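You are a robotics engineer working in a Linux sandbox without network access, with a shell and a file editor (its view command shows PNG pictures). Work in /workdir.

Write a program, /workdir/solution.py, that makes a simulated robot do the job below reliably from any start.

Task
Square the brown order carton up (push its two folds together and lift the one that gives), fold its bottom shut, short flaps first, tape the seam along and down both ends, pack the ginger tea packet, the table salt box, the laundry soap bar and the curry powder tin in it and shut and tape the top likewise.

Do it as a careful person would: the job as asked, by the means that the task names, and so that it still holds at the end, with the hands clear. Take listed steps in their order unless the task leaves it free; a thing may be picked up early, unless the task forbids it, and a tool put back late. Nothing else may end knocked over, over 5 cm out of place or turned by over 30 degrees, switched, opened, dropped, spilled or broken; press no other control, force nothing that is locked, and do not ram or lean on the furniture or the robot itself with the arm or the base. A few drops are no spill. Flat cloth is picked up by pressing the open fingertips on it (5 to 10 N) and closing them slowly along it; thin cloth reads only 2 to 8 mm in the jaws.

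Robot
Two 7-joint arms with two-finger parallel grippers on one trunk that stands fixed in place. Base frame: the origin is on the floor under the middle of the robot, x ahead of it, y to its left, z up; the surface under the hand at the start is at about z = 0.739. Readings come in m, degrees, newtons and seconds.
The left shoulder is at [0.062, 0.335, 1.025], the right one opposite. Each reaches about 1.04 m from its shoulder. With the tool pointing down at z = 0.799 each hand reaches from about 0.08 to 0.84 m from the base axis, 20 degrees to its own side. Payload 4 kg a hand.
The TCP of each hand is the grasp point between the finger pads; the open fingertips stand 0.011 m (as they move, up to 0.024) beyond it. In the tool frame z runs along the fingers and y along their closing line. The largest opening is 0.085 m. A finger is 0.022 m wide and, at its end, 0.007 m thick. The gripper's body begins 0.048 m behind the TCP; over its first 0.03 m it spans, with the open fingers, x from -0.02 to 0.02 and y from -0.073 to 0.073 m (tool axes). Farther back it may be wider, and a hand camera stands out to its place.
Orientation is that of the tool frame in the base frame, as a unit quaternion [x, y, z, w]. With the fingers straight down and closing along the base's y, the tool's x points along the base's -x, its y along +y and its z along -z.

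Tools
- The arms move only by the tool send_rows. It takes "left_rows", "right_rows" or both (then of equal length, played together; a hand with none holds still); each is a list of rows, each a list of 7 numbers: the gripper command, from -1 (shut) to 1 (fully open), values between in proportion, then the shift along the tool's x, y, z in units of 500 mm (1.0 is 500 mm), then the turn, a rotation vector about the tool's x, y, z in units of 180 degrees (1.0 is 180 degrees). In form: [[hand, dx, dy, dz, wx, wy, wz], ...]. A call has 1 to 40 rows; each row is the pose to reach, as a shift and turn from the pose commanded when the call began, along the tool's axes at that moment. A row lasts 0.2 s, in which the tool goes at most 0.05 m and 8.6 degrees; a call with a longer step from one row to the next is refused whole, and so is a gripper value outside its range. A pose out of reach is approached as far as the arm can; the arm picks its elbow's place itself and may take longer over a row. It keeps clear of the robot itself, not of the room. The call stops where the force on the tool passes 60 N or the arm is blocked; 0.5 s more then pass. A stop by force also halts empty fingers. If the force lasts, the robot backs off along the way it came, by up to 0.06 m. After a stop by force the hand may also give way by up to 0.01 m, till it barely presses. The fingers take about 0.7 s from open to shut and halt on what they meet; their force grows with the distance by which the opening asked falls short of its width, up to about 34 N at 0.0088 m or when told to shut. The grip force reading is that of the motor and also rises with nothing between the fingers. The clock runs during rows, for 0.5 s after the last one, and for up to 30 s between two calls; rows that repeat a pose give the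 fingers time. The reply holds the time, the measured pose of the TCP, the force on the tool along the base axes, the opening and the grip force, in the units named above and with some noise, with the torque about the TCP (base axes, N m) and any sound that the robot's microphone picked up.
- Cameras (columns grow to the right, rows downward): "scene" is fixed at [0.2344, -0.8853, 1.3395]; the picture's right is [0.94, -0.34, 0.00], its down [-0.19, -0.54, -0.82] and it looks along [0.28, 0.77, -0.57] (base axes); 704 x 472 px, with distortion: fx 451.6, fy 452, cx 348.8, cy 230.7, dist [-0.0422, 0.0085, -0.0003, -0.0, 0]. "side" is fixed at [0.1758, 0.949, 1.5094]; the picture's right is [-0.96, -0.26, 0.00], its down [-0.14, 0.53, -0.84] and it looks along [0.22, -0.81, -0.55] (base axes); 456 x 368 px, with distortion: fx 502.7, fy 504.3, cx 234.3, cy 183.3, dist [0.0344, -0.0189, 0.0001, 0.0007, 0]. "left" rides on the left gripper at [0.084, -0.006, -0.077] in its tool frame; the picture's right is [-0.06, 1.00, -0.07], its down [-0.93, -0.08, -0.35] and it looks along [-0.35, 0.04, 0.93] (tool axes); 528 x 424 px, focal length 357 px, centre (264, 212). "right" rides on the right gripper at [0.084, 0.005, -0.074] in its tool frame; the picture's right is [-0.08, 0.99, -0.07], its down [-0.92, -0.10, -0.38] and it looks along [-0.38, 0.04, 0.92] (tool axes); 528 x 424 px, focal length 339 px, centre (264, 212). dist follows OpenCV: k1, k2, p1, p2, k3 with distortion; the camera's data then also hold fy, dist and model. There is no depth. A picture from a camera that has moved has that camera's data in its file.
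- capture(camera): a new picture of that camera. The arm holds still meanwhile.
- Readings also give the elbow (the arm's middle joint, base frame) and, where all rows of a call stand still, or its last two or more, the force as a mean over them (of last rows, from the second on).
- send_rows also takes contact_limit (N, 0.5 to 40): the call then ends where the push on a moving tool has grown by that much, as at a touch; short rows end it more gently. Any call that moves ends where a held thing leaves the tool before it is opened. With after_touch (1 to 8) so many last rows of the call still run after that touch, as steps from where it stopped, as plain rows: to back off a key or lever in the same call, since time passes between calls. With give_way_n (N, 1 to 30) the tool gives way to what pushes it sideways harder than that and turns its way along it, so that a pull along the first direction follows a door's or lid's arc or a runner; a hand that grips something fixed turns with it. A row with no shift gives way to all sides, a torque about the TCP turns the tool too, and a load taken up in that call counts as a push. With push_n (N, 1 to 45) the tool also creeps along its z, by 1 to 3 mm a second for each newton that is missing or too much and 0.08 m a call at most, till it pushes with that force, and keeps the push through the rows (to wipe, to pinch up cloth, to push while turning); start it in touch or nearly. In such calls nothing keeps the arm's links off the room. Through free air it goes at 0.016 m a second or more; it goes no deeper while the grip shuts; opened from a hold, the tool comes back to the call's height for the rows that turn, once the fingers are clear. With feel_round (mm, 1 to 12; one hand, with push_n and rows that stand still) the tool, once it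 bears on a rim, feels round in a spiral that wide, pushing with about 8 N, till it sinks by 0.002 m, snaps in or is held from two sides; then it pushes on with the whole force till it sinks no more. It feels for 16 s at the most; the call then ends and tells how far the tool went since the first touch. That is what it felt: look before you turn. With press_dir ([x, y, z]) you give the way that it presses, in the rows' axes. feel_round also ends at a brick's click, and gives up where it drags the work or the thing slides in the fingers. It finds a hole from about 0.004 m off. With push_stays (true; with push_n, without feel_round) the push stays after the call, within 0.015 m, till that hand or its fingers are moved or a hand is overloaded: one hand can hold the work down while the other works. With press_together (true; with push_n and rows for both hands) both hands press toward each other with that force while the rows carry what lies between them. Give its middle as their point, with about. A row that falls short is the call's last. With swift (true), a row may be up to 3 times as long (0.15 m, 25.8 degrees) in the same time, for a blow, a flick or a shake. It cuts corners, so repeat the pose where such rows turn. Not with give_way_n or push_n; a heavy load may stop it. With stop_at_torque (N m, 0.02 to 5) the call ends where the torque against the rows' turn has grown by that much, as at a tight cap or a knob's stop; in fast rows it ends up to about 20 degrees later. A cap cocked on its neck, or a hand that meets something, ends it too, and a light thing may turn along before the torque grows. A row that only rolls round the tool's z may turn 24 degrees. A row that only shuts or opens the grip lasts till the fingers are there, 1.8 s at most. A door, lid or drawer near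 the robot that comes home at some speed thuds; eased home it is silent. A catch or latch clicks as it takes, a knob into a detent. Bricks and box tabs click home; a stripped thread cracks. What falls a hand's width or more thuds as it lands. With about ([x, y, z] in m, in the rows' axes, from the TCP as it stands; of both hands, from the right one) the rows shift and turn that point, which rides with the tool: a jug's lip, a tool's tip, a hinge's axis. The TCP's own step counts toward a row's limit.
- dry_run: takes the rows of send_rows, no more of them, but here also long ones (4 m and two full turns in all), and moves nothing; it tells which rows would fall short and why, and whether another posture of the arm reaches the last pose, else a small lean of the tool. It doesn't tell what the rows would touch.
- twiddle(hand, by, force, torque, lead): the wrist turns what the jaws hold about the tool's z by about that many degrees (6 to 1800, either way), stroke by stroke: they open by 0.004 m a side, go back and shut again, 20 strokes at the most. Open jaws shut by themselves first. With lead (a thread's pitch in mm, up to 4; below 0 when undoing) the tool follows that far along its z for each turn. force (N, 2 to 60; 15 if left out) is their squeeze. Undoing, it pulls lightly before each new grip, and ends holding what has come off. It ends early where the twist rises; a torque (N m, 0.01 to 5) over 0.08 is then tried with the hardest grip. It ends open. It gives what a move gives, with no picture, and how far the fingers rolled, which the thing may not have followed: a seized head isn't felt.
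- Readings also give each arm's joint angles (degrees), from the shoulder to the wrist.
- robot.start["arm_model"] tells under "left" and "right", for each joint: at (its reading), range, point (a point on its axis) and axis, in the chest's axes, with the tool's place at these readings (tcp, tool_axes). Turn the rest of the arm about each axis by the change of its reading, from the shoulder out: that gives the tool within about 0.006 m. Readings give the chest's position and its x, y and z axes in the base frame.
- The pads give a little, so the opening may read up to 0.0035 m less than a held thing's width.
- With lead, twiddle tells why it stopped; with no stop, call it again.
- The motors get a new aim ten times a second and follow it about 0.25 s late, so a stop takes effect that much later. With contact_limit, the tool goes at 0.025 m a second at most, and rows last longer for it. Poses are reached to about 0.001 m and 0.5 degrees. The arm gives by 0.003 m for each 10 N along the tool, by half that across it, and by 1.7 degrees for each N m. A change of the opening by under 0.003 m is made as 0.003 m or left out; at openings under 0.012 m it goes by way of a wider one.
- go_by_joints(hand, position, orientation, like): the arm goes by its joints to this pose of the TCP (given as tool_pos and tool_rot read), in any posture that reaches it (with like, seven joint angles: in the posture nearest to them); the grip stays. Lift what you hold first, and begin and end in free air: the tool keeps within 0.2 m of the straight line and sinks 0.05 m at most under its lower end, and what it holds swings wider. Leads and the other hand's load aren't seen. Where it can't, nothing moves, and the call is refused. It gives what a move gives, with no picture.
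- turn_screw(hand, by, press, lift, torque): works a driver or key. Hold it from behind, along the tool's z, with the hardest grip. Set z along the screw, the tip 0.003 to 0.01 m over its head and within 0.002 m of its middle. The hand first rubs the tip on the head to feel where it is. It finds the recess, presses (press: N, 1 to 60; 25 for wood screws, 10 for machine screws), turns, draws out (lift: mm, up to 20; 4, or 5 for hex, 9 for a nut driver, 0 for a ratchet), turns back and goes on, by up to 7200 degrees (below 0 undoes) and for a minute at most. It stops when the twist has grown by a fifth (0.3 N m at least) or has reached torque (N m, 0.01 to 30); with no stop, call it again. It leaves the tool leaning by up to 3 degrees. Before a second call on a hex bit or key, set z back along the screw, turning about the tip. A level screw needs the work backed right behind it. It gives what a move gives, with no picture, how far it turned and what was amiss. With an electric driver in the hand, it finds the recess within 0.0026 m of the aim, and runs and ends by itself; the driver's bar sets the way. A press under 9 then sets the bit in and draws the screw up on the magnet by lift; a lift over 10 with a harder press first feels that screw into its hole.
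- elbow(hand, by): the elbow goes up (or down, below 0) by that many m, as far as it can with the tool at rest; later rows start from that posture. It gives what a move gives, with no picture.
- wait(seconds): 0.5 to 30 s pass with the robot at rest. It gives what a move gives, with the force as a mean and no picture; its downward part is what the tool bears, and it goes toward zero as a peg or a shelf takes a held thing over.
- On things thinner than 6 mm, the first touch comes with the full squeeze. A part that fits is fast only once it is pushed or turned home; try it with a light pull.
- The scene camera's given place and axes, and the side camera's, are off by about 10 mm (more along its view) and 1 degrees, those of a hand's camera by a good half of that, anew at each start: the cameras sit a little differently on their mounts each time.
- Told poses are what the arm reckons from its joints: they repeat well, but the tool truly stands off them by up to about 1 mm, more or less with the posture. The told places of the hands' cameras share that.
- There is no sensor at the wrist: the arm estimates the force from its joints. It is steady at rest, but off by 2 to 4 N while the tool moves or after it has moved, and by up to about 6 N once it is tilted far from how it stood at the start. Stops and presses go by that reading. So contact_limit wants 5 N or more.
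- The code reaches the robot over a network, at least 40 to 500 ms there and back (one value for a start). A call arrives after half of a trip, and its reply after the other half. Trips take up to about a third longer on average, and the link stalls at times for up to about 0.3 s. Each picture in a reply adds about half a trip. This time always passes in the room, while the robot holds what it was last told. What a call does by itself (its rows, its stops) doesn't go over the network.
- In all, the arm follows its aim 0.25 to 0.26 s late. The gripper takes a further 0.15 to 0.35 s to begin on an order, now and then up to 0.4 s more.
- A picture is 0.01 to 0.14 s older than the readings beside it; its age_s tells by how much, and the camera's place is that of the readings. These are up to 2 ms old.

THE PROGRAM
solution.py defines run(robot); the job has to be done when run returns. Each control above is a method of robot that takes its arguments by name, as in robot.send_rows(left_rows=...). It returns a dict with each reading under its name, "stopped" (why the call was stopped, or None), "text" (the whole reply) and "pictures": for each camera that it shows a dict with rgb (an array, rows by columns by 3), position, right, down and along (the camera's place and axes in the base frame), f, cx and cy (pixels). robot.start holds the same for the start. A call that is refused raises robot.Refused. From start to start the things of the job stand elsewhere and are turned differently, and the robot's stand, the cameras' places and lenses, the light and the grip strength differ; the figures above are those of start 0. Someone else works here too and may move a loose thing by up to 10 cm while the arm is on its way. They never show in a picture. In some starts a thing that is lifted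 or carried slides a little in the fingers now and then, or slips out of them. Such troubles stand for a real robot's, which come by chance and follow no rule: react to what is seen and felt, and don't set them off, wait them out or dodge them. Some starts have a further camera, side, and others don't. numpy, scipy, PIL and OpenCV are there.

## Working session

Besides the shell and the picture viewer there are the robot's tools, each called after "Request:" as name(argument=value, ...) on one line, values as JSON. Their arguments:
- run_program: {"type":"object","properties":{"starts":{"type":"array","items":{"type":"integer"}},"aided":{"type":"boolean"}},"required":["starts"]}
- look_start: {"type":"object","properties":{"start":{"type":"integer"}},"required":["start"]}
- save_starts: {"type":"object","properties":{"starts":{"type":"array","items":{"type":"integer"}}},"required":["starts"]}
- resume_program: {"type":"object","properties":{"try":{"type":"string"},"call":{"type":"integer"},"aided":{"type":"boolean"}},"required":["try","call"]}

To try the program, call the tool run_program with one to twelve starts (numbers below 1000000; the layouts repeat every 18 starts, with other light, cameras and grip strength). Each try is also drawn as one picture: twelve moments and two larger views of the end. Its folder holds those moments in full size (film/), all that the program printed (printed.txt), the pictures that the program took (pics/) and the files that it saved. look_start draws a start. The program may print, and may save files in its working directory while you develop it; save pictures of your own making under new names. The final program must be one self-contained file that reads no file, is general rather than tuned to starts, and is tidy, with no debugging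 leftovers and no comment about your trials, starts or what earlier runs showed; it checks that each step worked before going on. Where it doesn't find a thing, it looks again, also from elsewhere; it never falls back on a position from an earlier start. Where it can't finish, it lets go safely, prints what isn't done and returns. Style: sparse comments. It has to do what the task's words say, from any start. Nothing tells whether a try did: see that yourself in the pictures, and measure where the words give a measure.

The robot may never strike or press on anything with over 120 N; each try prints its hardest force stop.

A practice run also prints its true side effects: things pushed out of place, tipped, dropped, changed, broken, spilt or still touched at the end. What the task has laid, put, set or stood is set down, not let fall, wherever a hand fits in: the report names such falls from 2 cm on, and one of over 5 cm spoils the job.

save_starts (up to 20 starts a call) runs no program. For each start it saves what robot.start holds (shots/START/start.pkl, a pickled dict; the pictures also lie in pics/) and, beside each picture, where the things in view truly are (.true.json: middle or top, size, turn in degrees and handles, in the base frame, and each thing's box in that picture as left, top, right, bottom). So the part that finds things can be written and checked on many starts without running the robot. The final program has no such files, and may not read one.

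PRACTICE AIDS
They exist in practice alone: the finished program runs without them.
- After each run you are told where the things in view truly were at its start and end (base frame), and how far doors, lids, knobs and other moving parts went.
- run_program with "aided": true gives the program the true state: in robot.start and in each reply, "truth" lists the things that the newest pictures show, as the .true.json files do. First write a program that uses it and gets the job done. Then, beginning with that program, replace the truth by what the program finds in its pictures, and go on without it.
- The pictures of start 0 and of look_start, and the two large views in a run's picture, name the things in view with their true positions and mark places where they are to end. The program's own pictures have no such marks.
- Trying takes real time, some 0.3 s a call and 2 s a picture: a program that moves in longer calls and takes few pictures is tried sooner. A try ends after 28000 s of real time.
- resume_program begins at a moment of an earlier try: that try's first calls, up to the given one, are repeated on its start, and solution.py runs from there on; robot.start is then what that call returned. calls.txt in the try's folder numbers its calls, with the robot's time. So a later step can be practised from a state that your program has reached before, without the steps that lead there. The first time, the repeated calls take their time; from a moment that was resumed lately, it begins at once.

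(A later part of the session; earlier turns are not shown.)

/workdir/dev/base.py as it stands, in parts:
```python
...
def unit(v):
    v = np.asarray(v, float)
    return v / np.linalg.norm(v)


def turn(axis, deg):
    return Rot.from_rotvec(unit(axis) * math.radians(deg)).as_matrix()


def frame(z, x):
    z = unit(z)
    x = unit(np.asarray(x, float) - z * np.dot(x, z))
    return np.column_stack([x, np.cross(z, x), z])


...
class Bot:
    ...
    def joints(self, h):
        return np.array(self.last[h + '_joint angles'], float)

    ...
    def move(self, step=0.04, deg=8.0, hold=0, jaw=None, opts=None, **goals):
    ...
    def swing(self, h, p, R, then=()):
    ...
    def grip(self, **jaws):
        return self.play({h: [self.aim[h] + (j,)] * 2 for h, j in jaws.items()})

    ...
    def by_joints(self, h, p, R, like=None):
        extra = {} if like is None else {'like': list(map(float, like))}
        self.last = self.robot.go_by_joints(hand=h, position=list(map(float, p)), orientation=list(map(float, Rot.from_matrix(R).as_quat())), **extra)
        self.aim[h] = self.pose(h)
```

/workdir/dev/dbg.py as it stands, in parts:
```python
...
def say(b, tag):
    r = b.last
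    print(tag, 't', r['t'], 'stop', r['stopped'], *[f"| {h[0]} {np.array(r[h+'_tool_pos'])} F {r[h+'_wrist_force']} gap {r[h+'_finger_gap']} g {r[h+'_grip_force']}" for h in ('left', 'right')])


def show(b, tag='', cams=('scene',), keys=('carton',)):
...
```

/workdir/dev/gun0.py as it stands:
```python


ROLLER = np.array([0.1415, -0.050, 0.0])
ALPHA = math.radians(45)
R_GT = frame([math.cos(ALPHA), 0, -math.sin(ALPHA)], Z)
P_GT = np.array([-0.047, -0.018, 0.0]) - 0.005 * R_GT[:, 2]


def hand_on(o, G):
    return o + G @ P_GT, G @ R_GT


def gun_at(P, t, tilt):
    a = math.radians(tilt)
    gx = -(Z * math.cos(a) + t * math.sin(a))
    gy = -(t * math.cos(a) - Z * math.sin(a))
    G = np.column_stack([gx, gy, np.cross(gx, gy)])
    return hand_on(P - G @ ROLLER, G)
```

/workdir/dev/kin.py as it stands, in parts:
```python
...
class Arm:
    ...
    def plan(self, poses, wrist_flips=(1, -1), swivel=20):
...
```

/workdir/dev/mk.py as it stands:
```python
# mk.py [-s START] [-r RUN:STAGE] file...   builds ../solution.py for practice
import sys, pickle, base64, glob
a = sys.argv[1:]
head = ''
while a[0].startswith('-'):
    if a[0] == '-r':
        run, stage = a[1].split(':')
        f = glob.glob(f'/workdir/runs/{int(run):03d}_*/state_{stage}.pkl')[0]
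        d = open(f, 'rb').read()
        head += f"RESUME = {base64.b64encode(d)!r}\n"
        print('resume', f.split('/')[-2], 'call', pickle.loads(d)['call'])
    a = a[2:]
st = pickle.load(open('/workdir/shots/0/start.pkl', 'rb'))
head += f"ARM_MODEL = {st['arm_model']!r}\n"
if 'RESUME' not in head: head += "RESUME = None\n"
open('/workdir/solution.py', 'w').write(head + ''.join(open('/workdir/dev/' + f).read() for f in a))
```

View /workdir/v/a.png

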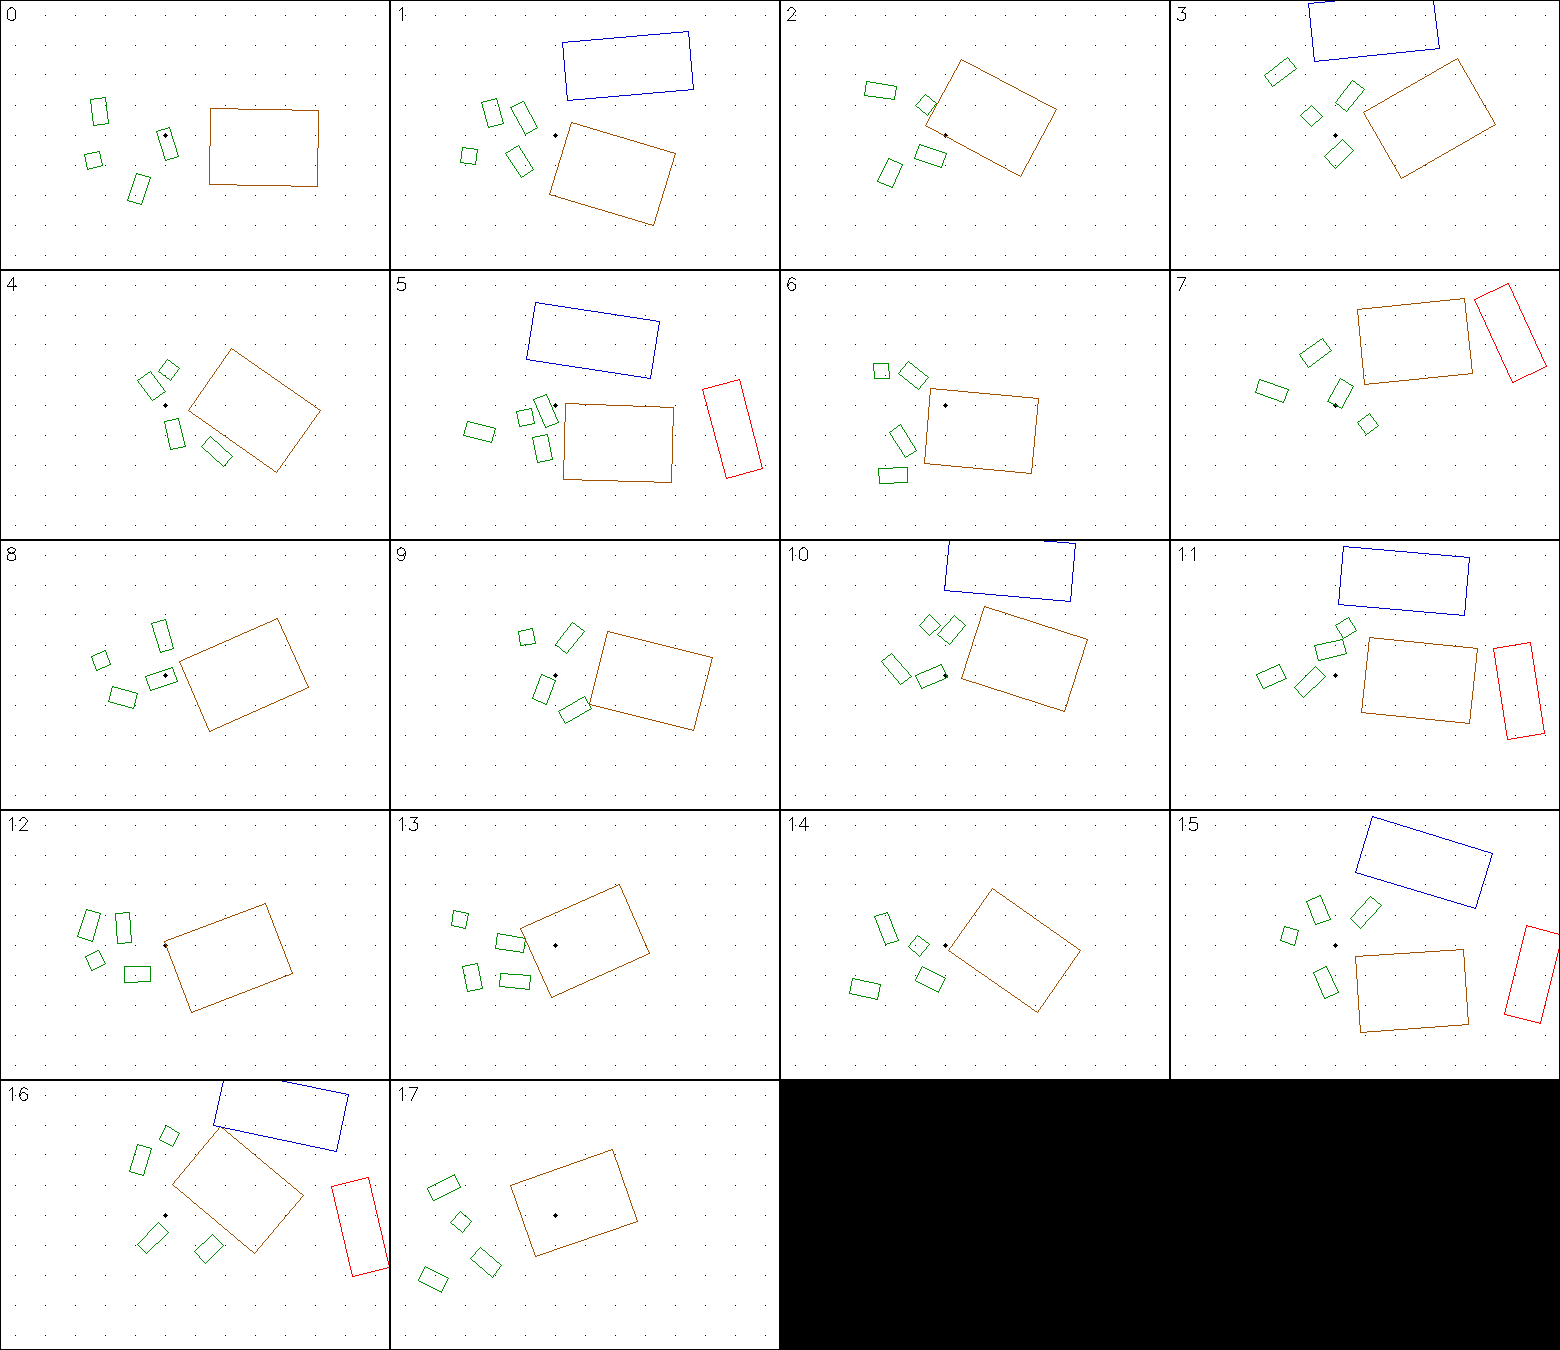

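```bash
cd /workdir && cat >> dev/dbg.py <<'E'


def box_truth(T):
    k = 'brown order carton '
    FR, BR, BL = (np.array(T[k + n + ' wall']['pivot']) for n in ('right', 'back', 'left'))
    return (FR + BL) / 2, unit(BL - BR), unit(BR - FR), -unit(T[k + 'back wall']['axis'])


def tip_on(R, point, normal, gap):
    reach = float(np.interp(gap, [0, 0.03, 0.05, 0.07, 0.085], [0.024, 0.0232, 0.0212, 0.0168, 0.011]))
    off = abs(R[:, 0] @ normal) * 0.011 + abs(R[:, 1] @ normal) * (gap / 2 + 0.007)
    return point + normal * off - R[:, 2] * reach, R


def cs(d):
    return math.cos(math.radians(d)), math.sin(math.radians(d))
E
cat > dev/e7.py <<'E'


def run(robot):
    b = Bot(robot)
    z0 = 0.744
    c, a, w, h = box_truth(show(b))
    print(c, a, w, h)
    a[2] = h[2] = 0
    a, h = unit(a), unit(h)
    def clamp(c, roll, d, beta=25):
        m = Z * cs(roll)[0] + h * cs(roll)[1]
        out = {}
        for hand, n in (('left', a), ('right', -a)):
            R = frame(-n * cs(beta)[0] - m * cs(beta)[1], m)
            out[hand] = tip_on(R, c + n * (0.107 + d), n, 0.085)
        return out
    def seq(L):
        return {k: [g[k] for g in L] for k in ('left', 'right')}
    g = clamp(c + Z * 0.15, -45, 0.05)
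    b.move(**{k: b.swing(k, *g[k]) for k in g}, jaw=dict(left=0.085, right=0.085))
    print(b.joints('left'), b.joints('right'))
    b.move(**seq([clamp(c, -45, 0.04), clamp(c, -45, 0.015)]), step=0.03)
    for d in (0.004, 0.0, -0.003):
        b.move(**clamp(c, -45, d), step=0.005, hold=2)
        say(b, f'press {d}')
    show(b)
    c1 = c - h * 0.06 - a * 0.05
    c1[2] = z0 + 0.19
    b.move(**seq([clamp(c + Z * 0.1, -45, d)] + [clamp(c1, r, d) for r in range(-45, 46, 15)]), step=0.02, deg=6, hold=2)
    say(b, 'turned'); print(b.joints('left'), b.joints('right'))
    print(box_truth(show(b)))
    c1[2] = z0 + 0.127
    b.move(**clamp(c1, 45, d), step=0.01, hold=2)
    say(b, 'down')
    b.move(**clamp(c1, 45, 0.02), step=0.005)
    b.move(**seq([clamp(c1, 45, 0.05), clamp(c1 + Z * 0.1, 0, 0.06, 70)]))
    c, a, w, hh = box_truth(show(b))
    print(c, a, w, hh)
    def short(ang, r):
        out = {}
        for hand, n in (('left', a), ('right', -a)):
            R = frame(-Z * cs(18)[0] - n * cs(18)[1], n)
            co, si = cs(ang)
            d, nrm = Z * co - n * si, n * co + Z * si
            out[hand] = tip_on(R, c + n * 0.105 + Z * 0.047 + d * r + nrm * 0.002, nrm, 0)
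        return out
    b.move(**short(-30, 0.06), jaw=dict(left=0, right=0), hold=3)
    for a0, a1 in ((-30, 30), (30, 60), (60, 90), (90, 120), (120, 150)):
        b.move(**seq([short(t, np.interp(t, [0, 150], [0.055, 0.04])) for t in np.linspace(a0, a1, 7)]), hold=2)
        say(b, f'short {a1}')
        show(b)
    b.move(**{k: (b.aim[k][0] + Z * 0.13, b.aim[k][1]) for k in ('left', 'right')}, step=0.02)
    show(b, cams=('scene', 'left'))
E
cd dev && python3 mk.py base.py kin.py dbg.py gun0.py e7.py
```

```text
(no output)
```

Request:
resume_program(try="008_start17", call=37, aided=true)

```text
start 17: the program ran to its end; ended at 120 s after 28 calls; force stops 2, the hardest at 64 N; side effects: none; picture: runs/013_start17/film.png
truly, at the start (base frame, m): brown order carton middle [0.515, 0.007, 0.746], turned -71.0 degrees; ginger tea packet middle [0.343, 0.229, 0.762], turned 49.0 degrees; brown order carton inside top [0.473, -0.008, 0.822], turned -71.0 degrees; table salt box middle [0.285, 0.405, 0.764], turned -116.0 degrees; laundry soap bar middle [0.591, 0.37, 0.761], turned 117.0 degrees; curry powder tin middle [0.476, 0.312, 0.765], turned -131.0 degrees; brown order carton back bottom flap middle [0.48, -0.164, 0.755], turned to 0.0 degrees (shut 90.0, open 0.0); brown order carton front bottom flap middle [0.431, -0.023, 0.746], turned to 0.0 degrees (shut 90.0, open 0.0); brown order carton left bottom flap middle [0.425, 0.007, 0.752], turned to 0.0 degrees (shut 90.0, open 0.0); brown order carton back wall middle [0.564, -0.135, 0.755], turned to 178.0 degrees (shut 90.0, open 0.0); brown order carton right bottom flap middle [0.494, -0.191, 0.748], turned to -0.0 degrees (shut 90.0, open 0.0); brown order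 carton left wall middle [0.505, 0.035, 0.752], turned to 2.0 degrees (shut 90.0, open 0.0); brown order carton right wall middle [0.574, -0.164, 0.748], turned to 2.0 degrees (shut 90.0, open 0.0); brown order carton back top flap middle [0.648, -0.106, 0.755], turned to 0.0 degrees (shut 90.0, open 0.0); brown order carton left top flap middle [0.585, 0.063, 0.752], turned to 0.0 degrees (shut 90.0, open 0.0); brown order carton front top flap middle [0.599, 0.036, 0.746], turned to 0.0 degrees (shut 90.0, open 0.0)
truly, at the end (base frame, m): brown order carton middle [0.497, -0.049, 0.746], turned -74.0 degrees; ginger tea packet middle [0.343, 0.229, 0.762], turned 49.0 degrees; brown order carton inside top [0.454, -0.062, 0.822], turned -74.0 degrees; table salt box middle [0.285, 0.405, 0.764], turned -116.0 degrees; laundry soap bar middle [0.591, 0.37, 0.761], turned 117.0 degrees; curry powder tin middle [0.476, 0.312, 0.765], turned -131.0 degrees; brown order carton back wall middle [0.507, -0.081, 0.896], turned to 103.0 degrees (shut 90.0, open 0.0); brown order carton right wall middle [0.532, -0.168, 0.82], turned to 77.0 degrees (shut 90.0, open 0.0); brown order carton left wall middle [0.472, 0.037, 0.821], turned to 77.0 degrees (shut 90.0, open 0.0); brown order carton back bottom flap middle [0.421, -0.106, 0.895], turned to 0.5 degrees (shut 90.0, open 0.0); brown order carton back top flap middle [0.592, -0.056, 0.895], turned to 0.4 degrees (shut 90.0, open 0.0); brown order carton left bottom flap middle [0.39, 0.013, 0.821], turned to 0.1 degrees (shut 90.0, open 0.0); brown order carton right bottom flap middle [0.451, -0.192, 0.82], turned to -0.0 degrees (shut 90.0, open 0.0); brown order carton right top flap middle [0.613, -0.143,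 0.82], turned to -0.0 degrees (shut 90.0, open 0.0); brown order carton left top flap middle [0.553, 0.061, 0.821], turned to 0.0 degrees (shut 90.0, open 0.0); brown order carton front bottom flap middle [0.412, -0.074, 0.746], turned to 0.3 degrees (shut 90.0, open 0.0)
truly, parts that move: brown order carton back bottom flap turns from 90 (shut) to 0 (open) degrees: 0 at the start, 0 to 0.5 on the way, 0.5 at the end; brown order carton front bottom flap turns from 90 (shut) to 0 (open) degrees: 0 at the start, 0 to 0.3 on the way, 0.3 at the end; brown order carton left bottom flap turns from 90 (shut) to 0 (open) degrees: 0 at the start, 0 to 0.1 on the way, 0.1 at the end; brown order carton back wall turns from 90 (shut) to 0 (open) degrees: 178 at the start, 45 to 178 on the way, 103 at the end; brown order carton right bottom flap turns from 90 (shut) to 0 (open) degrees: -0 at the start, -0 to -0 on the way, -0 at the end; brown order carton left wall turns from 90 (shut) to 0 (open) degrees: 2 at the start, 2 to 135 on the way, 77 at the end; brown order carton right wall turns from 90 (shut) to 0 (open) degrees: 2 at the start, 2 to 135 on the way, 77 at the end; brown order carton back top flap turns from 90 (shut) to 0 (open) degrees: 0 at the start, 0 to 0.4 on the way, 0.4 at the end
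05  0.8239] F [-1.3, -5.1, 0.9] gap 0.0856 g 0.0
 [ [0.524, -0.014, 0.746] y-71.0 t0] rw:90.4 lw:90.4 rbf:-0.0 ltf:0.0 lbf:0.0 rtf:-0.0 bw:89.6 btf:0.0 bbf:0.0 fbf:0.1 
turned t 102.2 stop None | l [0.4721 0.0803 0.9281] F [3.9, 0.5, -1.1] gap 0.0852 g 0.1 | r [ 0.5377 -0.1598  0.9303] F [-4.8, -1.1, -0.3] gap 0.0852 g 0.1
[ -40.3   74.7  -70.4  145.1 -175.3   47.5  -58.6] [-49.7  76.4 -69.6  94.7  -7.6  47.6 150.5]
 [ [0.506, -0.049, 0.746] y-74.0 t0] rw:91.3 lw:91.3 bw:88.7 ltf:0.0 rtf:-0.0 rbf:-0.0 lbf:-0.0 btf:0.4 bbf:0.5 ftf:0.9 
(array([ 0.5055, -0.0465,  0.8225]), array([-0.276 ,  0.9612,  0.0048]), array([-0.0067,  0.02  ,  0.9998]), array([ 0.9627,  0.2707, -0.    ]))
down t 106.0 stop None | l [0.4462 0.0349 0.8737] F [0.2, 4.8, 2.2] gap 0.086 g 1.4 | r [ 0.5253 -0.1924  0.8741] F [-3.4, -4.7, 0.6] gap 0.086 g 1.5
 [ [0.497, -0.049, 0.746] y-74.0 t0] lw:77.0 rw:77.0 lbf:0.1 bw:103.0 rbf:-0.0 rtf:-0.0 bbf:0.5 ltf:0.0 btf:0.4 
[ 0.502  -0.065   0.8205] [-0.2804  0.9599  0.    ] [ 0.0597 -0.2123  0.9754] [ 0.96  0.28 -0.  ]
short 30 t 113.4 stop None | l [0.4309 0.0913 0.9723] F [1.6, 1.3, 0.7] gap 0.0 g 32.9 | r [ 0.5421 -0.2408  0.9692] F [-0.1, -1.6, -2.9] gap 0.0 g 33.0
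 [ [0.497, -0.049, 0.746] y-74.0 t0] lw:77.0 rw:77.0 lbf:0.1 bw:103.0 rbf:-0.0 rtf:-0.0 ltf:0.0 bbf:0.5 btf:0.4 
short 60 t 114.6 stop None | l [0.431  0.0913 0.9723] F [1.6, 1.3, 0.6] gap 0.0 g 33.7 | r [ 0.5422 -0.2357  0.9684] F [-3.2, -1.7, -1.0] gap 0.0 g 33.2
 [ [0.497, -0.049, 0.746] y-74.0 t0] rw:77.0 lw:77.0 bw:103.0 lbf:0.1 rbf:-0.0 rtf:-0.0 bbf:0.5 ltf:0.0 btf:0.4 
short 90 t 115.9 stop None | l [0.431  0.0914 0.9723] F [1.7, 1.3, 0.7] gap 0.0 g 33.4 | r [ 0.5405 -0.2305  0.9653] F [-0.7, -0.6, -2.0] gap 0.0 g 33.0
 [ [0.497, -0.049, 0.746] y-74.0 t0] rw:77.0 lw:77.0 bw:103.0 rbf:-0.0 lbf:0.1 rtf:-0.0 bbf:0.5 ltf:0.0 btf:0.4 
short 120 t 117.0 stop None | l [0.431  0.0914 0.9723] F [1.7, 1.3, 0.8] gap 0.0 g 33.5 | r [ 0.5399 -0.2245  0.9617] F [-2.5, -1.9, -1.1] gap 0.0 g 32.9
 [ [0.497, -0.049, 0.746] y-74.0 t0] rw:77.0 bw:103.0 lw:77.0 rbf:-0.0 lbf:0.1 rtf:-0.0 bbf:0.5 btf:0.4 ltf:0.0 
short 150 t 118.2 stop None | l [0.431  0.0914 0.9723] F [1.5, 1.4, 0.6] gap 0.0 g 32.6 | r [ 0.5383 -0.2202  0.957 ] F [-0.2, -0.5, -0.4] gap 0.0 g 32.7
 [ [0.497, -0.049, 0.746] y-74.0 t0] rw:77.0 bw:103.0 rbf:-0.0 lw:77.0 rtf:-0.0 bbf:0.5 lbf:0.1 btf:0.4 ltf:0.0 
 [ [0.497, -0.049, 0.746] y-74.0 t0] bw:103.0 rw:77.0 bbf:0.5 lw:77.0 btf:0.4 lbf:0.1 rbf:-0.0 rtf:-0.0 ltf:0.0 fbf:0.3
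```

```bash
cd /workdir && head -8 runs/013*/printed.txt | cut -c1-250; tail -29 runs/013*/calls.txt | head -14
```

```text
 [ [0.518, 0.002, 0.746] y-71.0 t0] rw:77.8 rbf:-0.0 rtf:-0.0 bw:102.2 bbf:0.0 btf:0.0 lbf:0.0 lw:77.8 fbf:0.1 
[ 0.523  -0.013   0.8205] [-0.3248  0.9458  0.    ] [ 0.0665 -0.1995  0.9776] [ 0.9477  0.3192 -0.    ]
[ -56.8   56.9  -67.9  145.2 -149.7   32.2  -89.7] [-38.   58.2 -42.   85.7 -40.2  66.  170.7]
press 0.004 t 97.1 stop None | l [0.4782 0.1042 0.8242] F [0.9, 1.7, 1.6] gap 0.0852 g 0.0 | r [ 0.5608 -0.1336  0.8236] F [-3.9, -0.8, -0.4] gap 0.0852 g 0.0
press 0.0 t 98.3 stop None | l [0.4796 0.1009 0.8243] F [0.4, 3.8, -0.3] gap 0.0852 g 0.0 | r [ 0.5592 -0.1299  0.8237] F [-2.9, -2.3, 0.5] gap 0.0852 g 0.4
press -0.003 t 99.6 stop None | l [0.4798 0.0998 0.8241] F [-0.5, 7.6, -0.5] gap 0.0856 g 0.8 | r [ 0.5602 -0.1305  0.8239] F [-1.3, -5.1, 0.9] gap 0.0856 g 0.0
 [ [0.524, -0.014, 0.746] y-71.0 t0] rw:90.4 lw:90.4 rbf:-0.0 ltf:0.0 lbf:0.0 rtf:-0.0 bw:89.6 btf:0.0 bbf:0.0 fbf:0.1 
turned t 102.2 stop None | l [0.4721 0.0803 0.9281] F [3.9, 0.5, -1.1] gap 0.0852 g 0.1 | r [ 0.5377 -0.1598  0.9303] F [-4.8, -1.1, -0.3] gap 0.0852 g 0.1
37 80.5 s capture
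38 80.8 s capture
39 90.6 s send_rows
40 91.7 s send_rows
41 95.2 s send_rows
42 97.1 s send_rows
43 98.3 s send_rows
44 99.6 s send_rows
45 99.8 s capture
46 102.2 s send_rows
47 102.4 s capture
48 106.0 s send_rows
49 107.6 s send_rows
50 110.1 s send_rows
```

View /workdir/runs/013_start17/film.png

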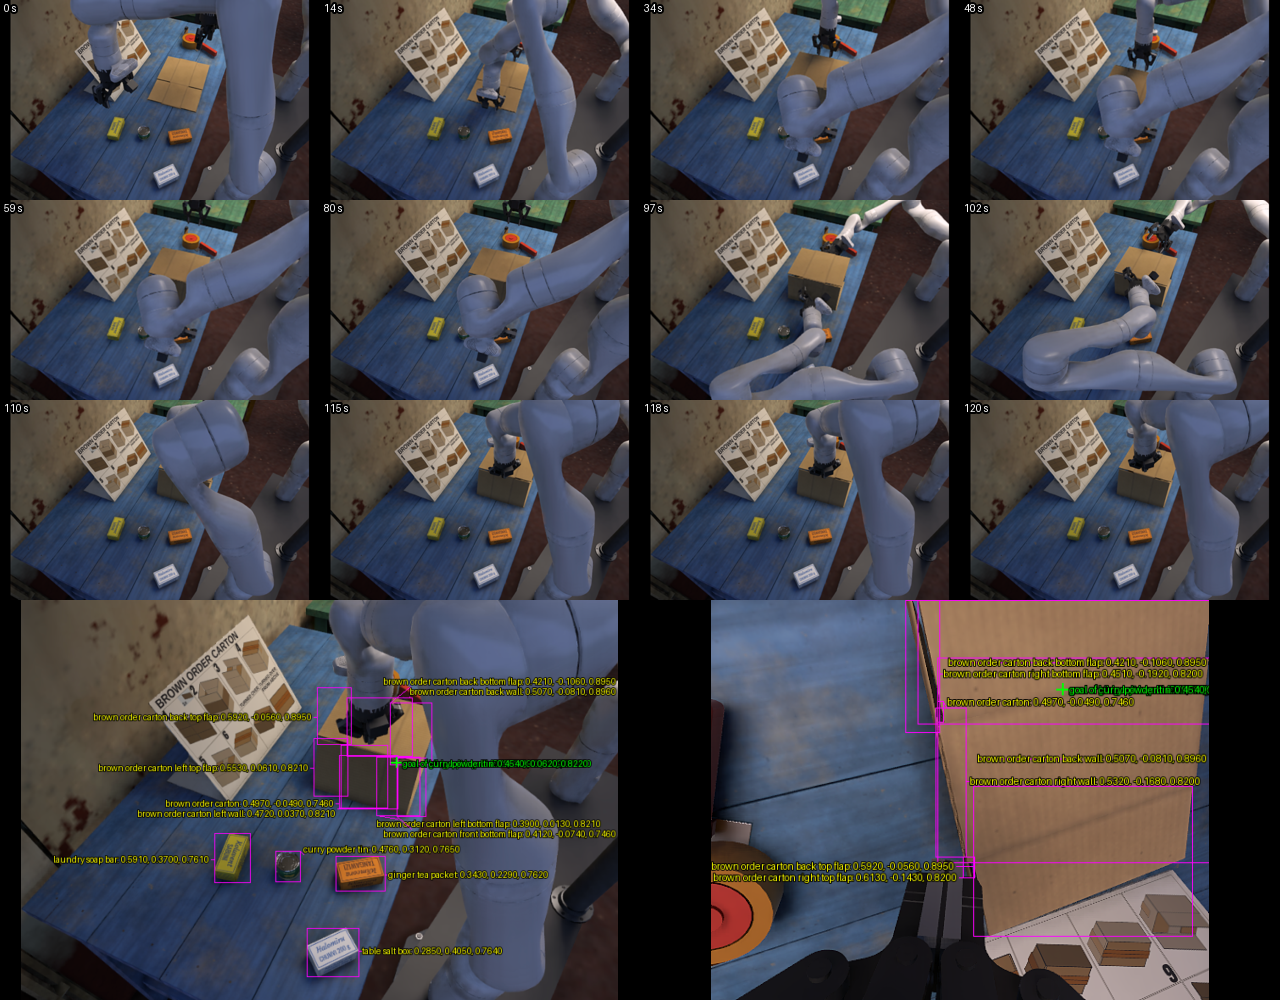

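```bash
cd /workdir && cat > dev/e7.py <<'E'


def seq(L):
    return {k: [g[k] for g in L] for k in L[0]}


def run(robot):
    b = Bot(robot)
    z0 = 0.744
    c = np.array([0.523, -0.013, 0.8205])
    def clamp(c, yaw, roll, d, beta=25):
        a, h = turn(Z, yaw) @ Y, turn(Z, yaw) @ X
        m = Z * cs(roll)[0] + h * cs(roll)[1]
        out = {}
        for hand, n in (('left', a), ('right', -a)):
            R = frame(-n * cs(beta)[0] - m * cs(beta)[1], m)
            out[hand] = tip_on(R, c + n * (0.107 + d), n, 0.085)
        return out
    d = -0.003
    b.aim = clamp(c, 18.8, -45, d)
    b.jaw = dict(left=0.085, right=0.085)
    c1 = np.array([0.54, -0.08, z0 + 0.19])
    L = [clamp(c + Z * 0.01 + X * 0.01, 10, -45, d), clamp(c + Z * 0.1, 0, -40, d)] + [clamp(c1, 0, r, d) for r in range(-30, 46, 15)]
    b.move(**seq(L), step=0.02, deg=5, hold=2)
    say(b, 'turned'); print(b.joints('left'), b.joints('right')); print(b.last['text'][:300])
    print(box_truth(show(b)))
    c1[2] = z0 + 0.125
    b.move(**clamp(c1, 0, 45, d), step=0.01, hold=2)
    say(b, 'down')
    b.move(**clamp(c1, 0, 45, 0.02), step=0.005)
    b.move(**seq([clamp(c1, 0, 45, 0.05), clamp(c1 + Z * 0.1, 0, 0, 0.06, 70)]))
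    c, a, w, hh = box_truth(show(b))
    print(c, a, w, hh)
    def short(ang, r):
        out = {}
        for hand, n in (('left', a), ('right', -a)):
            R = frame(-Z * cs(18)[0] - n * cs(18)[1], n)
            co, si = cs(ang)
            d, nrm = Z * co - n * si, n * co + Z * si
            out[hand] = tip_on(R, c + n * 0.105 + Z * 0.047 + d * r + nrm * 0.002, nrm, 0)
        return out
    b.move(**short(-30, 0.06), jaw=dict(left=0, right=0), hold=3)
    for a0, a1 in ((-30, 30), (30, 60), (60, 90), (90, 120), (120, 150)):
        b.move(**seq([short(t, np.interp(t, [0, 150], [0.055, 0.04])) for t in np.linspace(a0, a1, 7)]), hold=2)
        say(b, f'short {a1}')
        show(b)
    b.move(**{k: (b.aim[k][0] + Z * 0.13, b.aim[k][1]) for k in ('left', 'right')}, step=0.02)
    show(b, cams=('scene', 'left'))
E
cd dev && python3 mk.py base.py kin.py dbg.py gun0.py e7.py
```

```text
(no output)
```

Request:
resume_program(try="013_start17", call=45, aided=true)

```text
start 17: the program ran to its end; ended at 125 s after 20 calls; force stops 0; side effects: none; picture: runs/014_start17/film.png
truly, at the start (base frame, m): brown order carton middle [0.515, 0.007, 0.746], turned -71.0 degrees; ginger tea packet middle [0.343, 0.229, 0.762], turned 49.0 degrees; brown order carton inside top [0.473, -0.008, 0.822], turned -71.0 degrees; table salt box middle [0.285, 0.405, 0.764], turned -116.0 degrees; laundry soap bar middle [0.591, 0.37, 0.761], turned 117.0 degrees; curry powder tin middle [0.476, 0.312, 0.765], turned -131.0 degrees; brown order carton back bottom flap middle [0.48, -0.164, 0.755], turned to 0.0 degrees (shut 90.0, open 0.0); brown order carton front bottom flap middle [0.431, -0.023, 0.746], turned to 0.0 degrees (shut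 90.0, open 0.0); brown order carton left bottom flap middle [0.425, 0.007, 0.752], turned to 0.0 degrees (shut 90.0, open 0.0); brown order carton back wall middle [0.564, -0.135, 0.755], turned to 178.0 degrees (shut 90.0, open 0.0); brown order carton right bottom flap middle [0.494, -0.191, 0.748], turned to -0.0 degrees (shut 90.0, open 0.0); brown order carton left wall middle [0.505, 0.035, 0.752], turned to 2.0 degrees (shut 90.0, open 0.0); brown order carton right wall middle [0.574, -0.164, 0.748], turned to 2.0 degrees (shut 90.0, open 0.0); brown order carton back top flap middle [0.648, -0.106, 0.755], turned to 0.0 degrees (shut 90.0, open 0.0); brown order carton left top flap middle [0.585, 0.063, 0.752], turned to 0.0 degrees (shut 90.0, open 0.0); brown order carton front top flap middle [0.599, 0.036, 0.746], turned to 0.0 degrees (shut 90.0, open 0.0)
truly, at the end (base frame, m): brown order carton middle [0.467, -0.079, 0.87], turned -91.0 degrees; ginger tea packet middle [0.343, 0.229, 0.762], turned 49.0 degrees; brown order carton inside top [0.543, -0.081, 0.915], turned -91.0 degrees; table salt box middle [0.285, 0.405, 0.764], turned -116.0 degrees; laundry soap bar middle [0.591, 0.37, 0.761], turned 117.0 degrees; curry powder tin middle [0.476, 0.312, 0.765], turned -131.0 degrees; brown order carton right bottom flap middle [0.541, -0.186, 0.955], turned to -0.0 degrees (shut 90.0, open 0.0); brown order carton left bottom flap middle [0.546, 0.028, 0.955], turned to -0.0 degrees (shut 90.0, open 0.0); brown order carton right wall middle [0.541, -0.186, 0.87], turned to 91.0 degrees (shut 90.0, open 0.0); brown order carton left wall middle [0.546, 0.028, 0.87], turned to 91.0 degrees (shut 90.0, open 0.0); brown order carton back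 bottom flap middle [0.62, -0.079, 0.959], turned to 0.0 degrees (shut 90.0, open 0.0); brown order carton front bottom flap middle [0.467, -0.079, 0.959], turned to 0.1 degrees (shut 90.0, open 0.0); brown order carton back wall middle [0.62, -0.079, 0.87], turned to 89.0 degrees (shut 90.0, open 0.0); brown order carton right top flap middle [0.541, -0.186, 0.786], turned to -0.0 degrees (shut 90.0, open 0.0); brown order carton left top flap middle [0.546, 0.028, 0.786], turned to 0.0 degrees (shut 90.0, open 0.0); brown order carton back top flap middle [0.619, -0.079, 0.782], turned to 1.5 degrees (shut 90.0, open 0.0)
truly, parts that move: brown order carton back bottom flap turns from 90 (shut) to 0 (open) degrees: 0 at the start, 0 to 0 on the way, 0 at the end; brown order carton front bottom flap turns from 90 (shut) to 0 (open) degrees: 0 at the start, 0 to 0.1 on the way, 0.1 at the end; brown order carton left bottom flap turns from 90 (shut) to 0 (open) degrees: 0 at the start, 0 to 0 on the way, -0 at the end; brown order carton back wall turns from 90 (shut) to 0 (open) degrees: 178 at the start, 88.7 to 178 on the way, 89 at the end; brown order carton right bottom flap turns from 90 (shut) to 0 (open) degrees: -0 at the start, -0 to -0 on the way, -0 at the end; brown order carton left wall turns from 90 (shut) to 0 (open) degrees: 2 at the start, 2 to 91.3 on the way, 91 at the end; brown order carton right wall turns from 90 (shut) to 0 (open) degrees: 2 at the start, 2 to 91.3 on the way, 91 at the end; brown order carton back top flap turns from 90 (shut) to 0 (open) degrees: 0 at the start, 0 to 1.7 on the way, 1.5 at the end
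F [-3.7, -5.9, -0.2] gap 0.0852 g 0.2
[ -30.1   89.4  -87.7   76.8 -162.6  -61.8 -144.7] [-35.   68.  -44.3  71.6 -24.4  83.4  72.5]
t: 106.5
left_tool_pos: [0.5436, 0.0405, 0.9378]
left_tool_rot: [0.697, -0.404, 0.126, 0.579]
left_wrist_force: [1.9, 7.2, 0.9]
left_mean force: [1.84, 7.27, 0.96]
left_moment: [0.12, -0.47, 0.01]
left_finger_gap: 0.086
left_grip_force: 2.2
left_joint angles: [-30.1, 89.4, -87.7, 76.8, -162.6, -61.8
 [ [0.469, -0.075, 0.938] y-93.0 t92] lw:89.8 rw:89.8 rbf:-0.0 ltf:0.0 lbf:0.0 rtf:-0.0 bw:90.3 bbf:0.0 btf:0.0 ftf:0.1 
(array([ 0.5455, -0.0785,  0.9355]), array([0.043 , 0.9982, 0.043 ]), array([ 0.9988, -0.04  , -0.0266]), array([-0.0299,  0.0499, -0.9983]))
down t 109.2 stop None | l [0.5438 0.0408 0.8732] F [1.4, 7.1, 1.2] gap 0.086 g 2.1 | r [ 0.5438 -0.2013  0.8735] F [-6.9, -6.6, 3.3] gap 0.0856 g 0.7
 [ [0.467, -0.079, 0.87] y-91.0 t90] lbf:-0.0 rbf:-0.0 rw:91.0 lw:91.0 bbf:0.0 fbf:0.1 rtf:-0.0 ltf:0.0 bw:89.0 
[ 0.5435 -0.079   0.87  ] [0.0238 0.9997 0.    ] [1. 0. 0.] [-0. -0. -1.]
short 30 t 118.6 stop None | l [0.493  0.1158 0.9577] F [0.5, -0.3, -0.5] gap 0.0 g 33.3 | r [ 0.591  -0.2711  0.958 ] F [-1.2, -1.3, -1.8] gap 0.0 g 32.0
 [ [0.467, -0.079, 0.87] y-91.0 t90] rbf:-0.0 lbf:-0.0 rw:91.0 lw:91.0 bbf:0.0 fbf:0.1 rtf:-0.0 ltf:0.0 bw:89.0 
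short 60 t 119.8 stop None | l [0.4939 0.1163 0.9572] F [0.2, 0.3, -0.9] gap 0.0 g 33.5 | r [ 0.588  -0.2648  0.9603] F [-1.7, -0.1, -1.8] gap 0.0 g 32.5
 [ [0.467, -0.079, 0.87] y-91.0 t90] rbf:-0.0 lbf:-0.0 rw:91.0 lw:91.0 bbf:0.0 rtf:-0.0 fbf:0.1 ltf:0.0 bw:89.0 
short 90 t 121.0 stop None | l [0.494  0.1164 0.9575] F [1.3, 0.8, -0.7] gap 0.0 g 33.9 | r [ 0.5845 -0.2578  0.9613] F [-3.3, -1.1, -1.0] gap 0.0 g 32.4
 [ [0.467, -0.079, 0.87] y-91.0 t90] rbf:-0.0 lbf:-0.0 rw:91.0 lw:91.0 bbf:0.0 rtf:-0.0 fbf:0.1 ltf:0.0 bw:89.0 
short 120 t 122.1 stop None | l [0.4948 0.117  0.9565] F [0.9, 0.7, -0.5] gap 0.0 g 33.3 | r [ 0.5818 -0.2498  0.9598] F [-1.3, 0.5, -1.1] gap 0.0 g 32.2
 [ [0.467, -0.079, 0.87] y-91.0 t90] rbf:-0.0 lbf:-0.0 rw:91.0 lw:91.0 bbf:0.0 rtf:-0.0 bw:89.0 fbf:0.1 ltf:0.0 
short 150 t 123.2 stop None | l [0.4962 0.1169 0.9565] F [1.7, 0.5, -0.6] gap 0.0 g 33.2 | r [ 0.5792 -0.2431  0.9579] F [-3.0, 0.7, -1.0] gap 0.0 g 31.7
 [ [0.467, -0.079, 0.87] y-91.0 t90] rbf:-0.0 lbf:-0.0 rw:91.0 lw:91.0 bbf:0.0 rtf:-0.0 bw:89.0 fbf:0.1 ltf:0.0 btf:1.5 
 [ [0.467, -0.079, 0.87] y-91.0 t90] rbf:-0.0 lbf:-0.0 rw:91.0 lw:91.0 bbf:0.0 fbf:0.1 bw:89.0 rtf:-0.0 ltf:0.0 btf:1.5
```

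```bash
cd /workdir && tail -22 runs/014*/calls.txt | head -11 && cat >> dev/dbg.py <<'E'


def seq(L):
    return {k: [g[k] for g in L] for k in L[0]}


def note(b):
    print('   >', b.last['text'].split('chest axes')[-1].split('\n', 1)[-1][:400].replace('\n', ' | '))
E
cat > dev/e7.py <<'E'


def run(robot):
    b = Bot(robot)
    z0 = 0.744
    note(b)
    c, a, w, hh = box_truth(show(b))
    print(c, a, w, hh, b.joints('left'), b.joints('right'))
    def short(ang, r):
        out = {}
        for hand, n in (('left', a), ('right', -a)):
            R = frame(-Z * cs(18)[0] - n * cs(18)[1], n)
            co, si = cs(ang)
            d, nrm = Z * co - n * si, n * co + Z * si
            out[hand] = tip_on(R, c + n * 0.105 + Z * 0.047 + d * r + nrm * 0.002, nrm, 0)
        return out
    g = short(-30, 0.06)
    for k in g:
        q = b.arm[k].plan([(g[k][0] + Z * 0.1, g[k][1])], (1,))[1][0]
        print(k, q)
        b.by_joints(k, g[k][0] + Z * 0.1, g[k][1], q)
        note(b)
    b.move(**g, jaw=dict(left=0, right=0), hold=3)
    for a0, a1 in ((-30, 30), (30, 60), (60, 90), (90, 120), (120, 150)):
        b.move(**seq([short(t, np.interp(t, [0, 150], [0.055, 0.04])) for t in np.linspace(a0, a1, 7)]), hold=2)
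        say(b, f'short {a1}')
        show(b)
    b.move(**{k: (b.aim[k][0] + Z * 0.13, b.aim[k][1]) for k in ('left', 'right')}, step=0.02)
    show(b, cams=('scene', 'left'))
E
cd dev && python3 mk.py base.py kin.py dbg.py gun0.py e7.py
```

```text
44 99.6 s send_rows
45 99.8 s capture
46 106.5 s send_rows
47 106.6 s capture
48 109.2 s send_rows
49 111.0 s send_rows
50 113.4 s send_rows
51 113.6 s capture
52 116.1 s send_rows
53 118.6 s send_rows
54 118.8 s capture
```

Request:
resume_program(try="014_start17", call=50, aided=true)

```text
start 17: the program ran to its end; ended at 152 s after 17 calls; force stops 0; side effects: none; picture: runs/015_start17/film.png
truly, at the start (base frame, m): brown order carton middle [0.515, 0.007, 0.746], turned -71.0 degrees; ginger tea packet middle [0.343, 0.229, 0.762], turned 49.0 degrees; brown order carton inside top [0.473, -0.008, 0.822], turned -71.0 degrees; table salt box middle [0.285, 0.405, 0.764], turned -116.0 degrees; laundry soap bar middle [0.591, 0.37, 0.761], turned 117.0 degrees; curry powder tin middle [0.476, 0.312, 0.765], turned -131.0 degrees; brown order carton back bottom flap middle [0.48, -0.164, 0.755], turned to 0.0 degrees (shut 90.0, open 0.0); brown order carton front bottom flap middle [0.431, -0.023, 0.746], turned to 0.0 degrees (shut 90.0, open 0.0); brown order carton left bottom flap middle [0.425, 0.007, 0.752], turned to 0.0 degrees (shut 90.0, open 0.0); brown order carton back wall middle [0.564, -0.135, 0.755], turned to 178.0 degrees (shut 90.0, open 0.0); brown order carton right bottom flap middle [0.494, -0.191, 0.748], turned to -0.0 degrees (shut 90.0, open 0.0); brown order carton left wall middle [0.505, 0.035, 0.752], turned to 2.0 degrees (shut 90.0, open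 0.0); brown order carton right wall middle [0.574, -0.164, 0.748], turned to 2.0 degrees (shut 90.0, open 0.0); brown order carton back top flap middle [0.648, -0.106, 0.755], turned to 0.0 degrees (shut 90.0, open 0.0); brown order carton left top flap middle [0.585, 0.063, 0.752], turned to 0.0 degrees (shut 90.0, open 0.0); brown order carton front top flap middle [0.599, 0.036, 0.746], turned to 0.0 degrees (shut 90.0, open 0.0)
truly, at the end (base frame, m): brown order carton middle [0.466, -0.074, 0.87], turned -91.0 degrees; ginger tea packet middle [0.343, 0.229, 0.762], turned 49.0 degrees; brown order carton inside top [0.543, -0.075, 0.915], turned -91.0 degrees; table salt box middle [0.285, 0.405, 0.764], turned -116.0 degrees; laundry soap bar middle [0.591, 0.37, 0.761], turned 117.0 degrees; curry powder tin middle [0.476, 0.312, 0.765], turned -131.0 degrees; brown order carton left bottom flap middle [0.543, -0.007, 0.927], turned to 75.4 degrees (shut 90.0, open 0.0); brown order carton right bottom flap middle [0.542, -0.146, 0.926], turned to 76.5 degrees (shut 90.0, open 0.0); brown order carton back bottom flap middle [0.619, -0.08, 0.959], turned to 0.0 degrees (shut 90.0, open 0.0); brown order carton front bottom flap middle [0.466, -0.074, 0.959], turned to 0.1 degrees (shut 90.0, open 0.0); brown order carton left wall middle [0.545, 0.03, 0.87], turned to 88.7 degrees (shut 90.0, open 0.0); brown order carton right wall middle [0.541, -0.184, 0.87], turned to 88.7 degrees (shut 90.0, open 0.0); brown order carton back wall middle [0.619, -0.08, 0.87], turned to 91.3 degrees (shut 90.0, open 0.0); brown order carton left top flap middle [0.545, 0.03, 0.786], turned to 0.0 degrees (shut 90.0, open 0.0); brown order carton right top flap middle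 [0.541, -0.184, 0.786], turned to -0.0 degrees (shut 90.0, open 0.0); brown order carton back top flap middle [0.619, -0.08, 0.782], turned to 0.8 degrees (shut 90.0, open 0.0)
truly, parts that move: brown order carton back bottom flap turns from 90 (shut) to 0 (open) degrees: 0 at the start, 0 to 0 on the way, 0 at the end; brown order carton front bottom flap turns from 90 (shut) to 0 (open) degrees: 0 at the start, 0 to 0.1 on the way, 0.1 at the end; brown order carton left bottom flap turns from 90 (shut) to 0 (open) degrees: 0 at the start, 0 to 141.3 on the way, 75.4 at the end; brown order carton back wall turns from 90 (shut) to 0 (open) degrees: 178 at the start, 88.7 to 178 on the way, 91.3 at the end; brown order carton right bottom flap turns from 90 (shut) to 0 (open) degrees: -0 at the start, -0 to 143.7 on the way, 76.5 at the end; brown order carton left wall turns from 90 (shut) to 0 (open) degrees: 2 at the start, 2 to 91.3 on the way, 88.7 at the end; brown order carton right wall turns from 90 (shut) to 0 (open) degrees: 2 at the start, 2 to 91.3 on the way, 88.7 at the end; brown order carton back top flap turns from 90 (shut) to 0 (open) degrees: 0 at the start, 0 to 1.7 on the way, 0.8 at the end
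   > stops so far: 2, the hardest at 64 N
 [ [0.467, -0.079, 0.87] y-91.0 t90] lbf:-0.0 rbf:-0.0 rw:91.0 lw:91.0 bbf:0.0 fbf:0.1 rtf:-0.0 ltf:0.0 bw:89.0 
[ 0.5435 -0.079   0.87  ] [0.0238 0.9997 0.    ] [1. 0. 0.] [-0. -0. -1.] [ -22.8   55.5  -84.2   82.4 -135.8  -72.7 -146.2] [-29.5  33.8 -41.6  85.1   2.4  66.   83. ]
left [   0.6586   31.0979  -33.0376   64.1964    0.4066   80.5261 -117.2281]
   > stops so far: 2, the hardest at 64 N
right [ -22.6107   26.4048  -38.1163   72.827    -1.5895   81.5953 -103.0801]
   > stops so far: 2, the hardest at 64 N
short 30 t 137.3 stop None | l [0.5465 0.0184 0.9883] F [0.7, 5.7, 1.9] gap 0.0 g 31.1 | r [ 0.5415 -0.1768  0.9897] F [-1.4, -3.9, -0.5] gap 0.0 g 30.8
 [ [0.468, -0.074, 0.87] y-91.0 t90] lbf:29.1 rbf:26.7 lw:88.9 rw:88.9 fbf:0.1 bbf:0.0 bw:91.1 ltf:0.0 rtf:-0.0 ftf:0.1 
short 60 t 140.0 stop None | l [ 0.5455 -0.0052  0.9682] F [0.2, 3.3, 2.3] gap 0.0 g 30.9 | r [ 0.5427 -0.1526  0.9698] F [-0.8, -3.3, 1.8] gap 0.0 g 31.0
 [ [0.467, -0.074, 0.87] y-91.0 t90] lbf:59.2 rbf:57.7 lw:88.7 rw:88.7 fbf:0.1 bbf:0.0 bw:91.3 ltf:0.0 rtf:-0.0 ftf:0.4 
short 90 t 142.8 stop None | l [ 0.5449 -0.0131  0.9474] F [1.6, -0.2, 6.6] gap 0.0 g 31.2 | r [ 0.5427 -0.1437  0.949 ] F [-1.4, -1.3, 4.2] gap 0.0 g 30.6
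 [ [0.467, -0.074, 0.87] y-91.0 t90] rbf:83.8 lbf:86.0 lw:88.7 rw:88.7 bbf:0.0 fbf:0.1 bw:91.3 ltf:0.0 rtf:-0.0 ftf:0.6 
short 120 t 145.5 stop None | l [ 0.5446 -0.011   0.9297] F [1.6, -1.4, 4.2] gap 0.0 g 31.1 | r [ 0.5421 -0.1459  0.9302] F [-0.6, 3.1, 1.7] gap 0.0 g 30.6
 [ [0.467, -0.074, 0.87] y-91.0 t90] lbf:112.8 rbf:112.9 rw:88.7 lw:88.7 fbf:0.1 bbf:0.0 bw:91.3 rtf:-0.0 ltf:0.0 ftf:0.9 
short 150 t 148.4 stop None | l [ 0.5449 -0.0002  0.9145] F [0.0, -0.1, 3.6] gap 0.0 g 30.9 | r [ 0.5415 -0.1575  0.9136] F [-0.9, 2.1, 3.7] gap 0.0 g 31.1
 [ [0.467, -0.074, 0.87] y-91.0 t90] lbf:141.3 rbf:143.7 rw:88.7 lw:88.7 fbf:0.1 bw:91.3 bbf:0.0 rtf:-0.0 ltf:0.0 btf:0.9 
 [ [0.466, -0.074, 0.87] y-91.0 t90] lbf:75.4 rbf:76.5 bbf:0.0 fbf:0.1 lw:88.7 rw:88.7 bw:91.3 ltf:0.0 rtf:-0.0 btf:0.8
```

```bash
cd /workdir && head -8 runs/015*/printed.txt | cut -c1-450; tail -18 runs/015*/calls.txt | tr '\n' ';'
```

```text
   > stops so far: 2, the hardest at 64 N
 [ [0.467, -0.079, 0.87] y-91.0 t90] lbf:-0.0 rbf:-0.0 rw:91.0 lw:91.0 bbf:0.0 fbf:0.1 rtf:-0.0 ltf:0.0 bw:89.0 
[ 0.5435 -0.079   0.87  ] [0.0238 0.9997 0.    ] [1. 0. 0.] [-0. -0. -1.] [ -22.8   55.5  -84.2   82.4 -135.8  -72.7 -146.2] [-29.5  33.8 -41.6  85.1   2.4  66.   83. ]
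left [   0.6586   31.0979  -33.0376   64.1964    0.4066   80.5261 -117.2281]
   > stops so far: 2, the hardest at 64 N
right [ -22.6107   26.4048  -38.1163   72.827    -1.5895   81.5953 -103.0801]
   > stops so far: 2, the hardest at 64 N
short 30 t 137.3 stop None | l [0.5465 0.0184 0.9883] F [0.7, 5.7, 1.9] gap 0.0 g 31.1 | r [ 0.5415 -0.1768  0.9897] F [-1.4, -3.9, -0.5] gap 0.0 g 30.8
50 113.4 s send_rows;51 113.6 s capture;52 122.4 s go_by_joints;53 132.5 s go_by_joints;54 134.8 s send_rows;55 137.3 s send_rows;56 137.5 s capture;57 140.0 s send_rows;58 140.2 s capture;59 142.8 s send_rows;60 142.9 s capture;61 145.5 s send_rows;62 145.7 s capture;63 148.4 s send_rows;64 148.7 s capture;65 151.0 s send_rows;66 151.2 s capture;67 151.4 s capture;
```

```bash
cd /workdir
cat > dev/e8.py <<'E'


def run(robot):
    b = Bot(robot)
    b.jaw = dict(left=0, right=0)
    z0 = 0.744
    c, a, w, hh = box_truth(show(b))
    def long(ang, r):
        out = {}
        for hand, n, s in (('left', w, a), ('right', -w, -a)):
            o = unit(n + 0.8 * s)
            R = frame(-Z * cs(28)[0] - o * cs(28)[1], s)
            co, si = cs(ang)
            d, nrm = Z * co - n * si, n * co + Z * si
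            out[hand] = tip_on(R, c + n * 0.0765 + Z * 0.051 + d * r + nrm * 0.002, nrm, 0)
        return out
    g = long(-25, 0.06)
    b.move(**{k: [(g[k][0] + Z * 0.06, g[k][1]), g[k]] for k in g}, hold=1)
    print(b.joints('left'), b.joints('right'))
    for a0, a1 in ((-25, 45), (45, 85), (85, 95), (95, 105), (105, 115)):
        b.move(**seq([long(t, 0.055) for t in np.linspace(a0, a1, 7)]), hold=2)
        say(b, f'long {a1}')
        show(b)
    b.move(**seq([long(t, 0.055) for t in np.linspace(115, 0, 12)]), hold=2)
    b.move(**{k: (b.aim[k][0] + Z * 0.08, b.aim[k][1]) for k in ('left', 'right')}, step=0.02)
    show(b, cams=('scene', 'left'))
    o, G = np.array([0.643, -0.382, 0.773]), turn(Z, -13)
    p, R = hand_on(o, G)
    b.move(right=b.swing('right', p + Z * 0.25, R), jaw=dict(right=0.05))
    b.move(right=[(p + Z * 0.04, R), (p, R)], step=0.02, hold=1)
    b.grip(right=0)
    b.move(right=(p + Z * 0.25, R), step=0.02, hold=3)
    say(b, 'lift')
E
cd dev && python3 mk.py base.py kin.py dbg.py gun0.py e8.py
```

```text
(no output)
```

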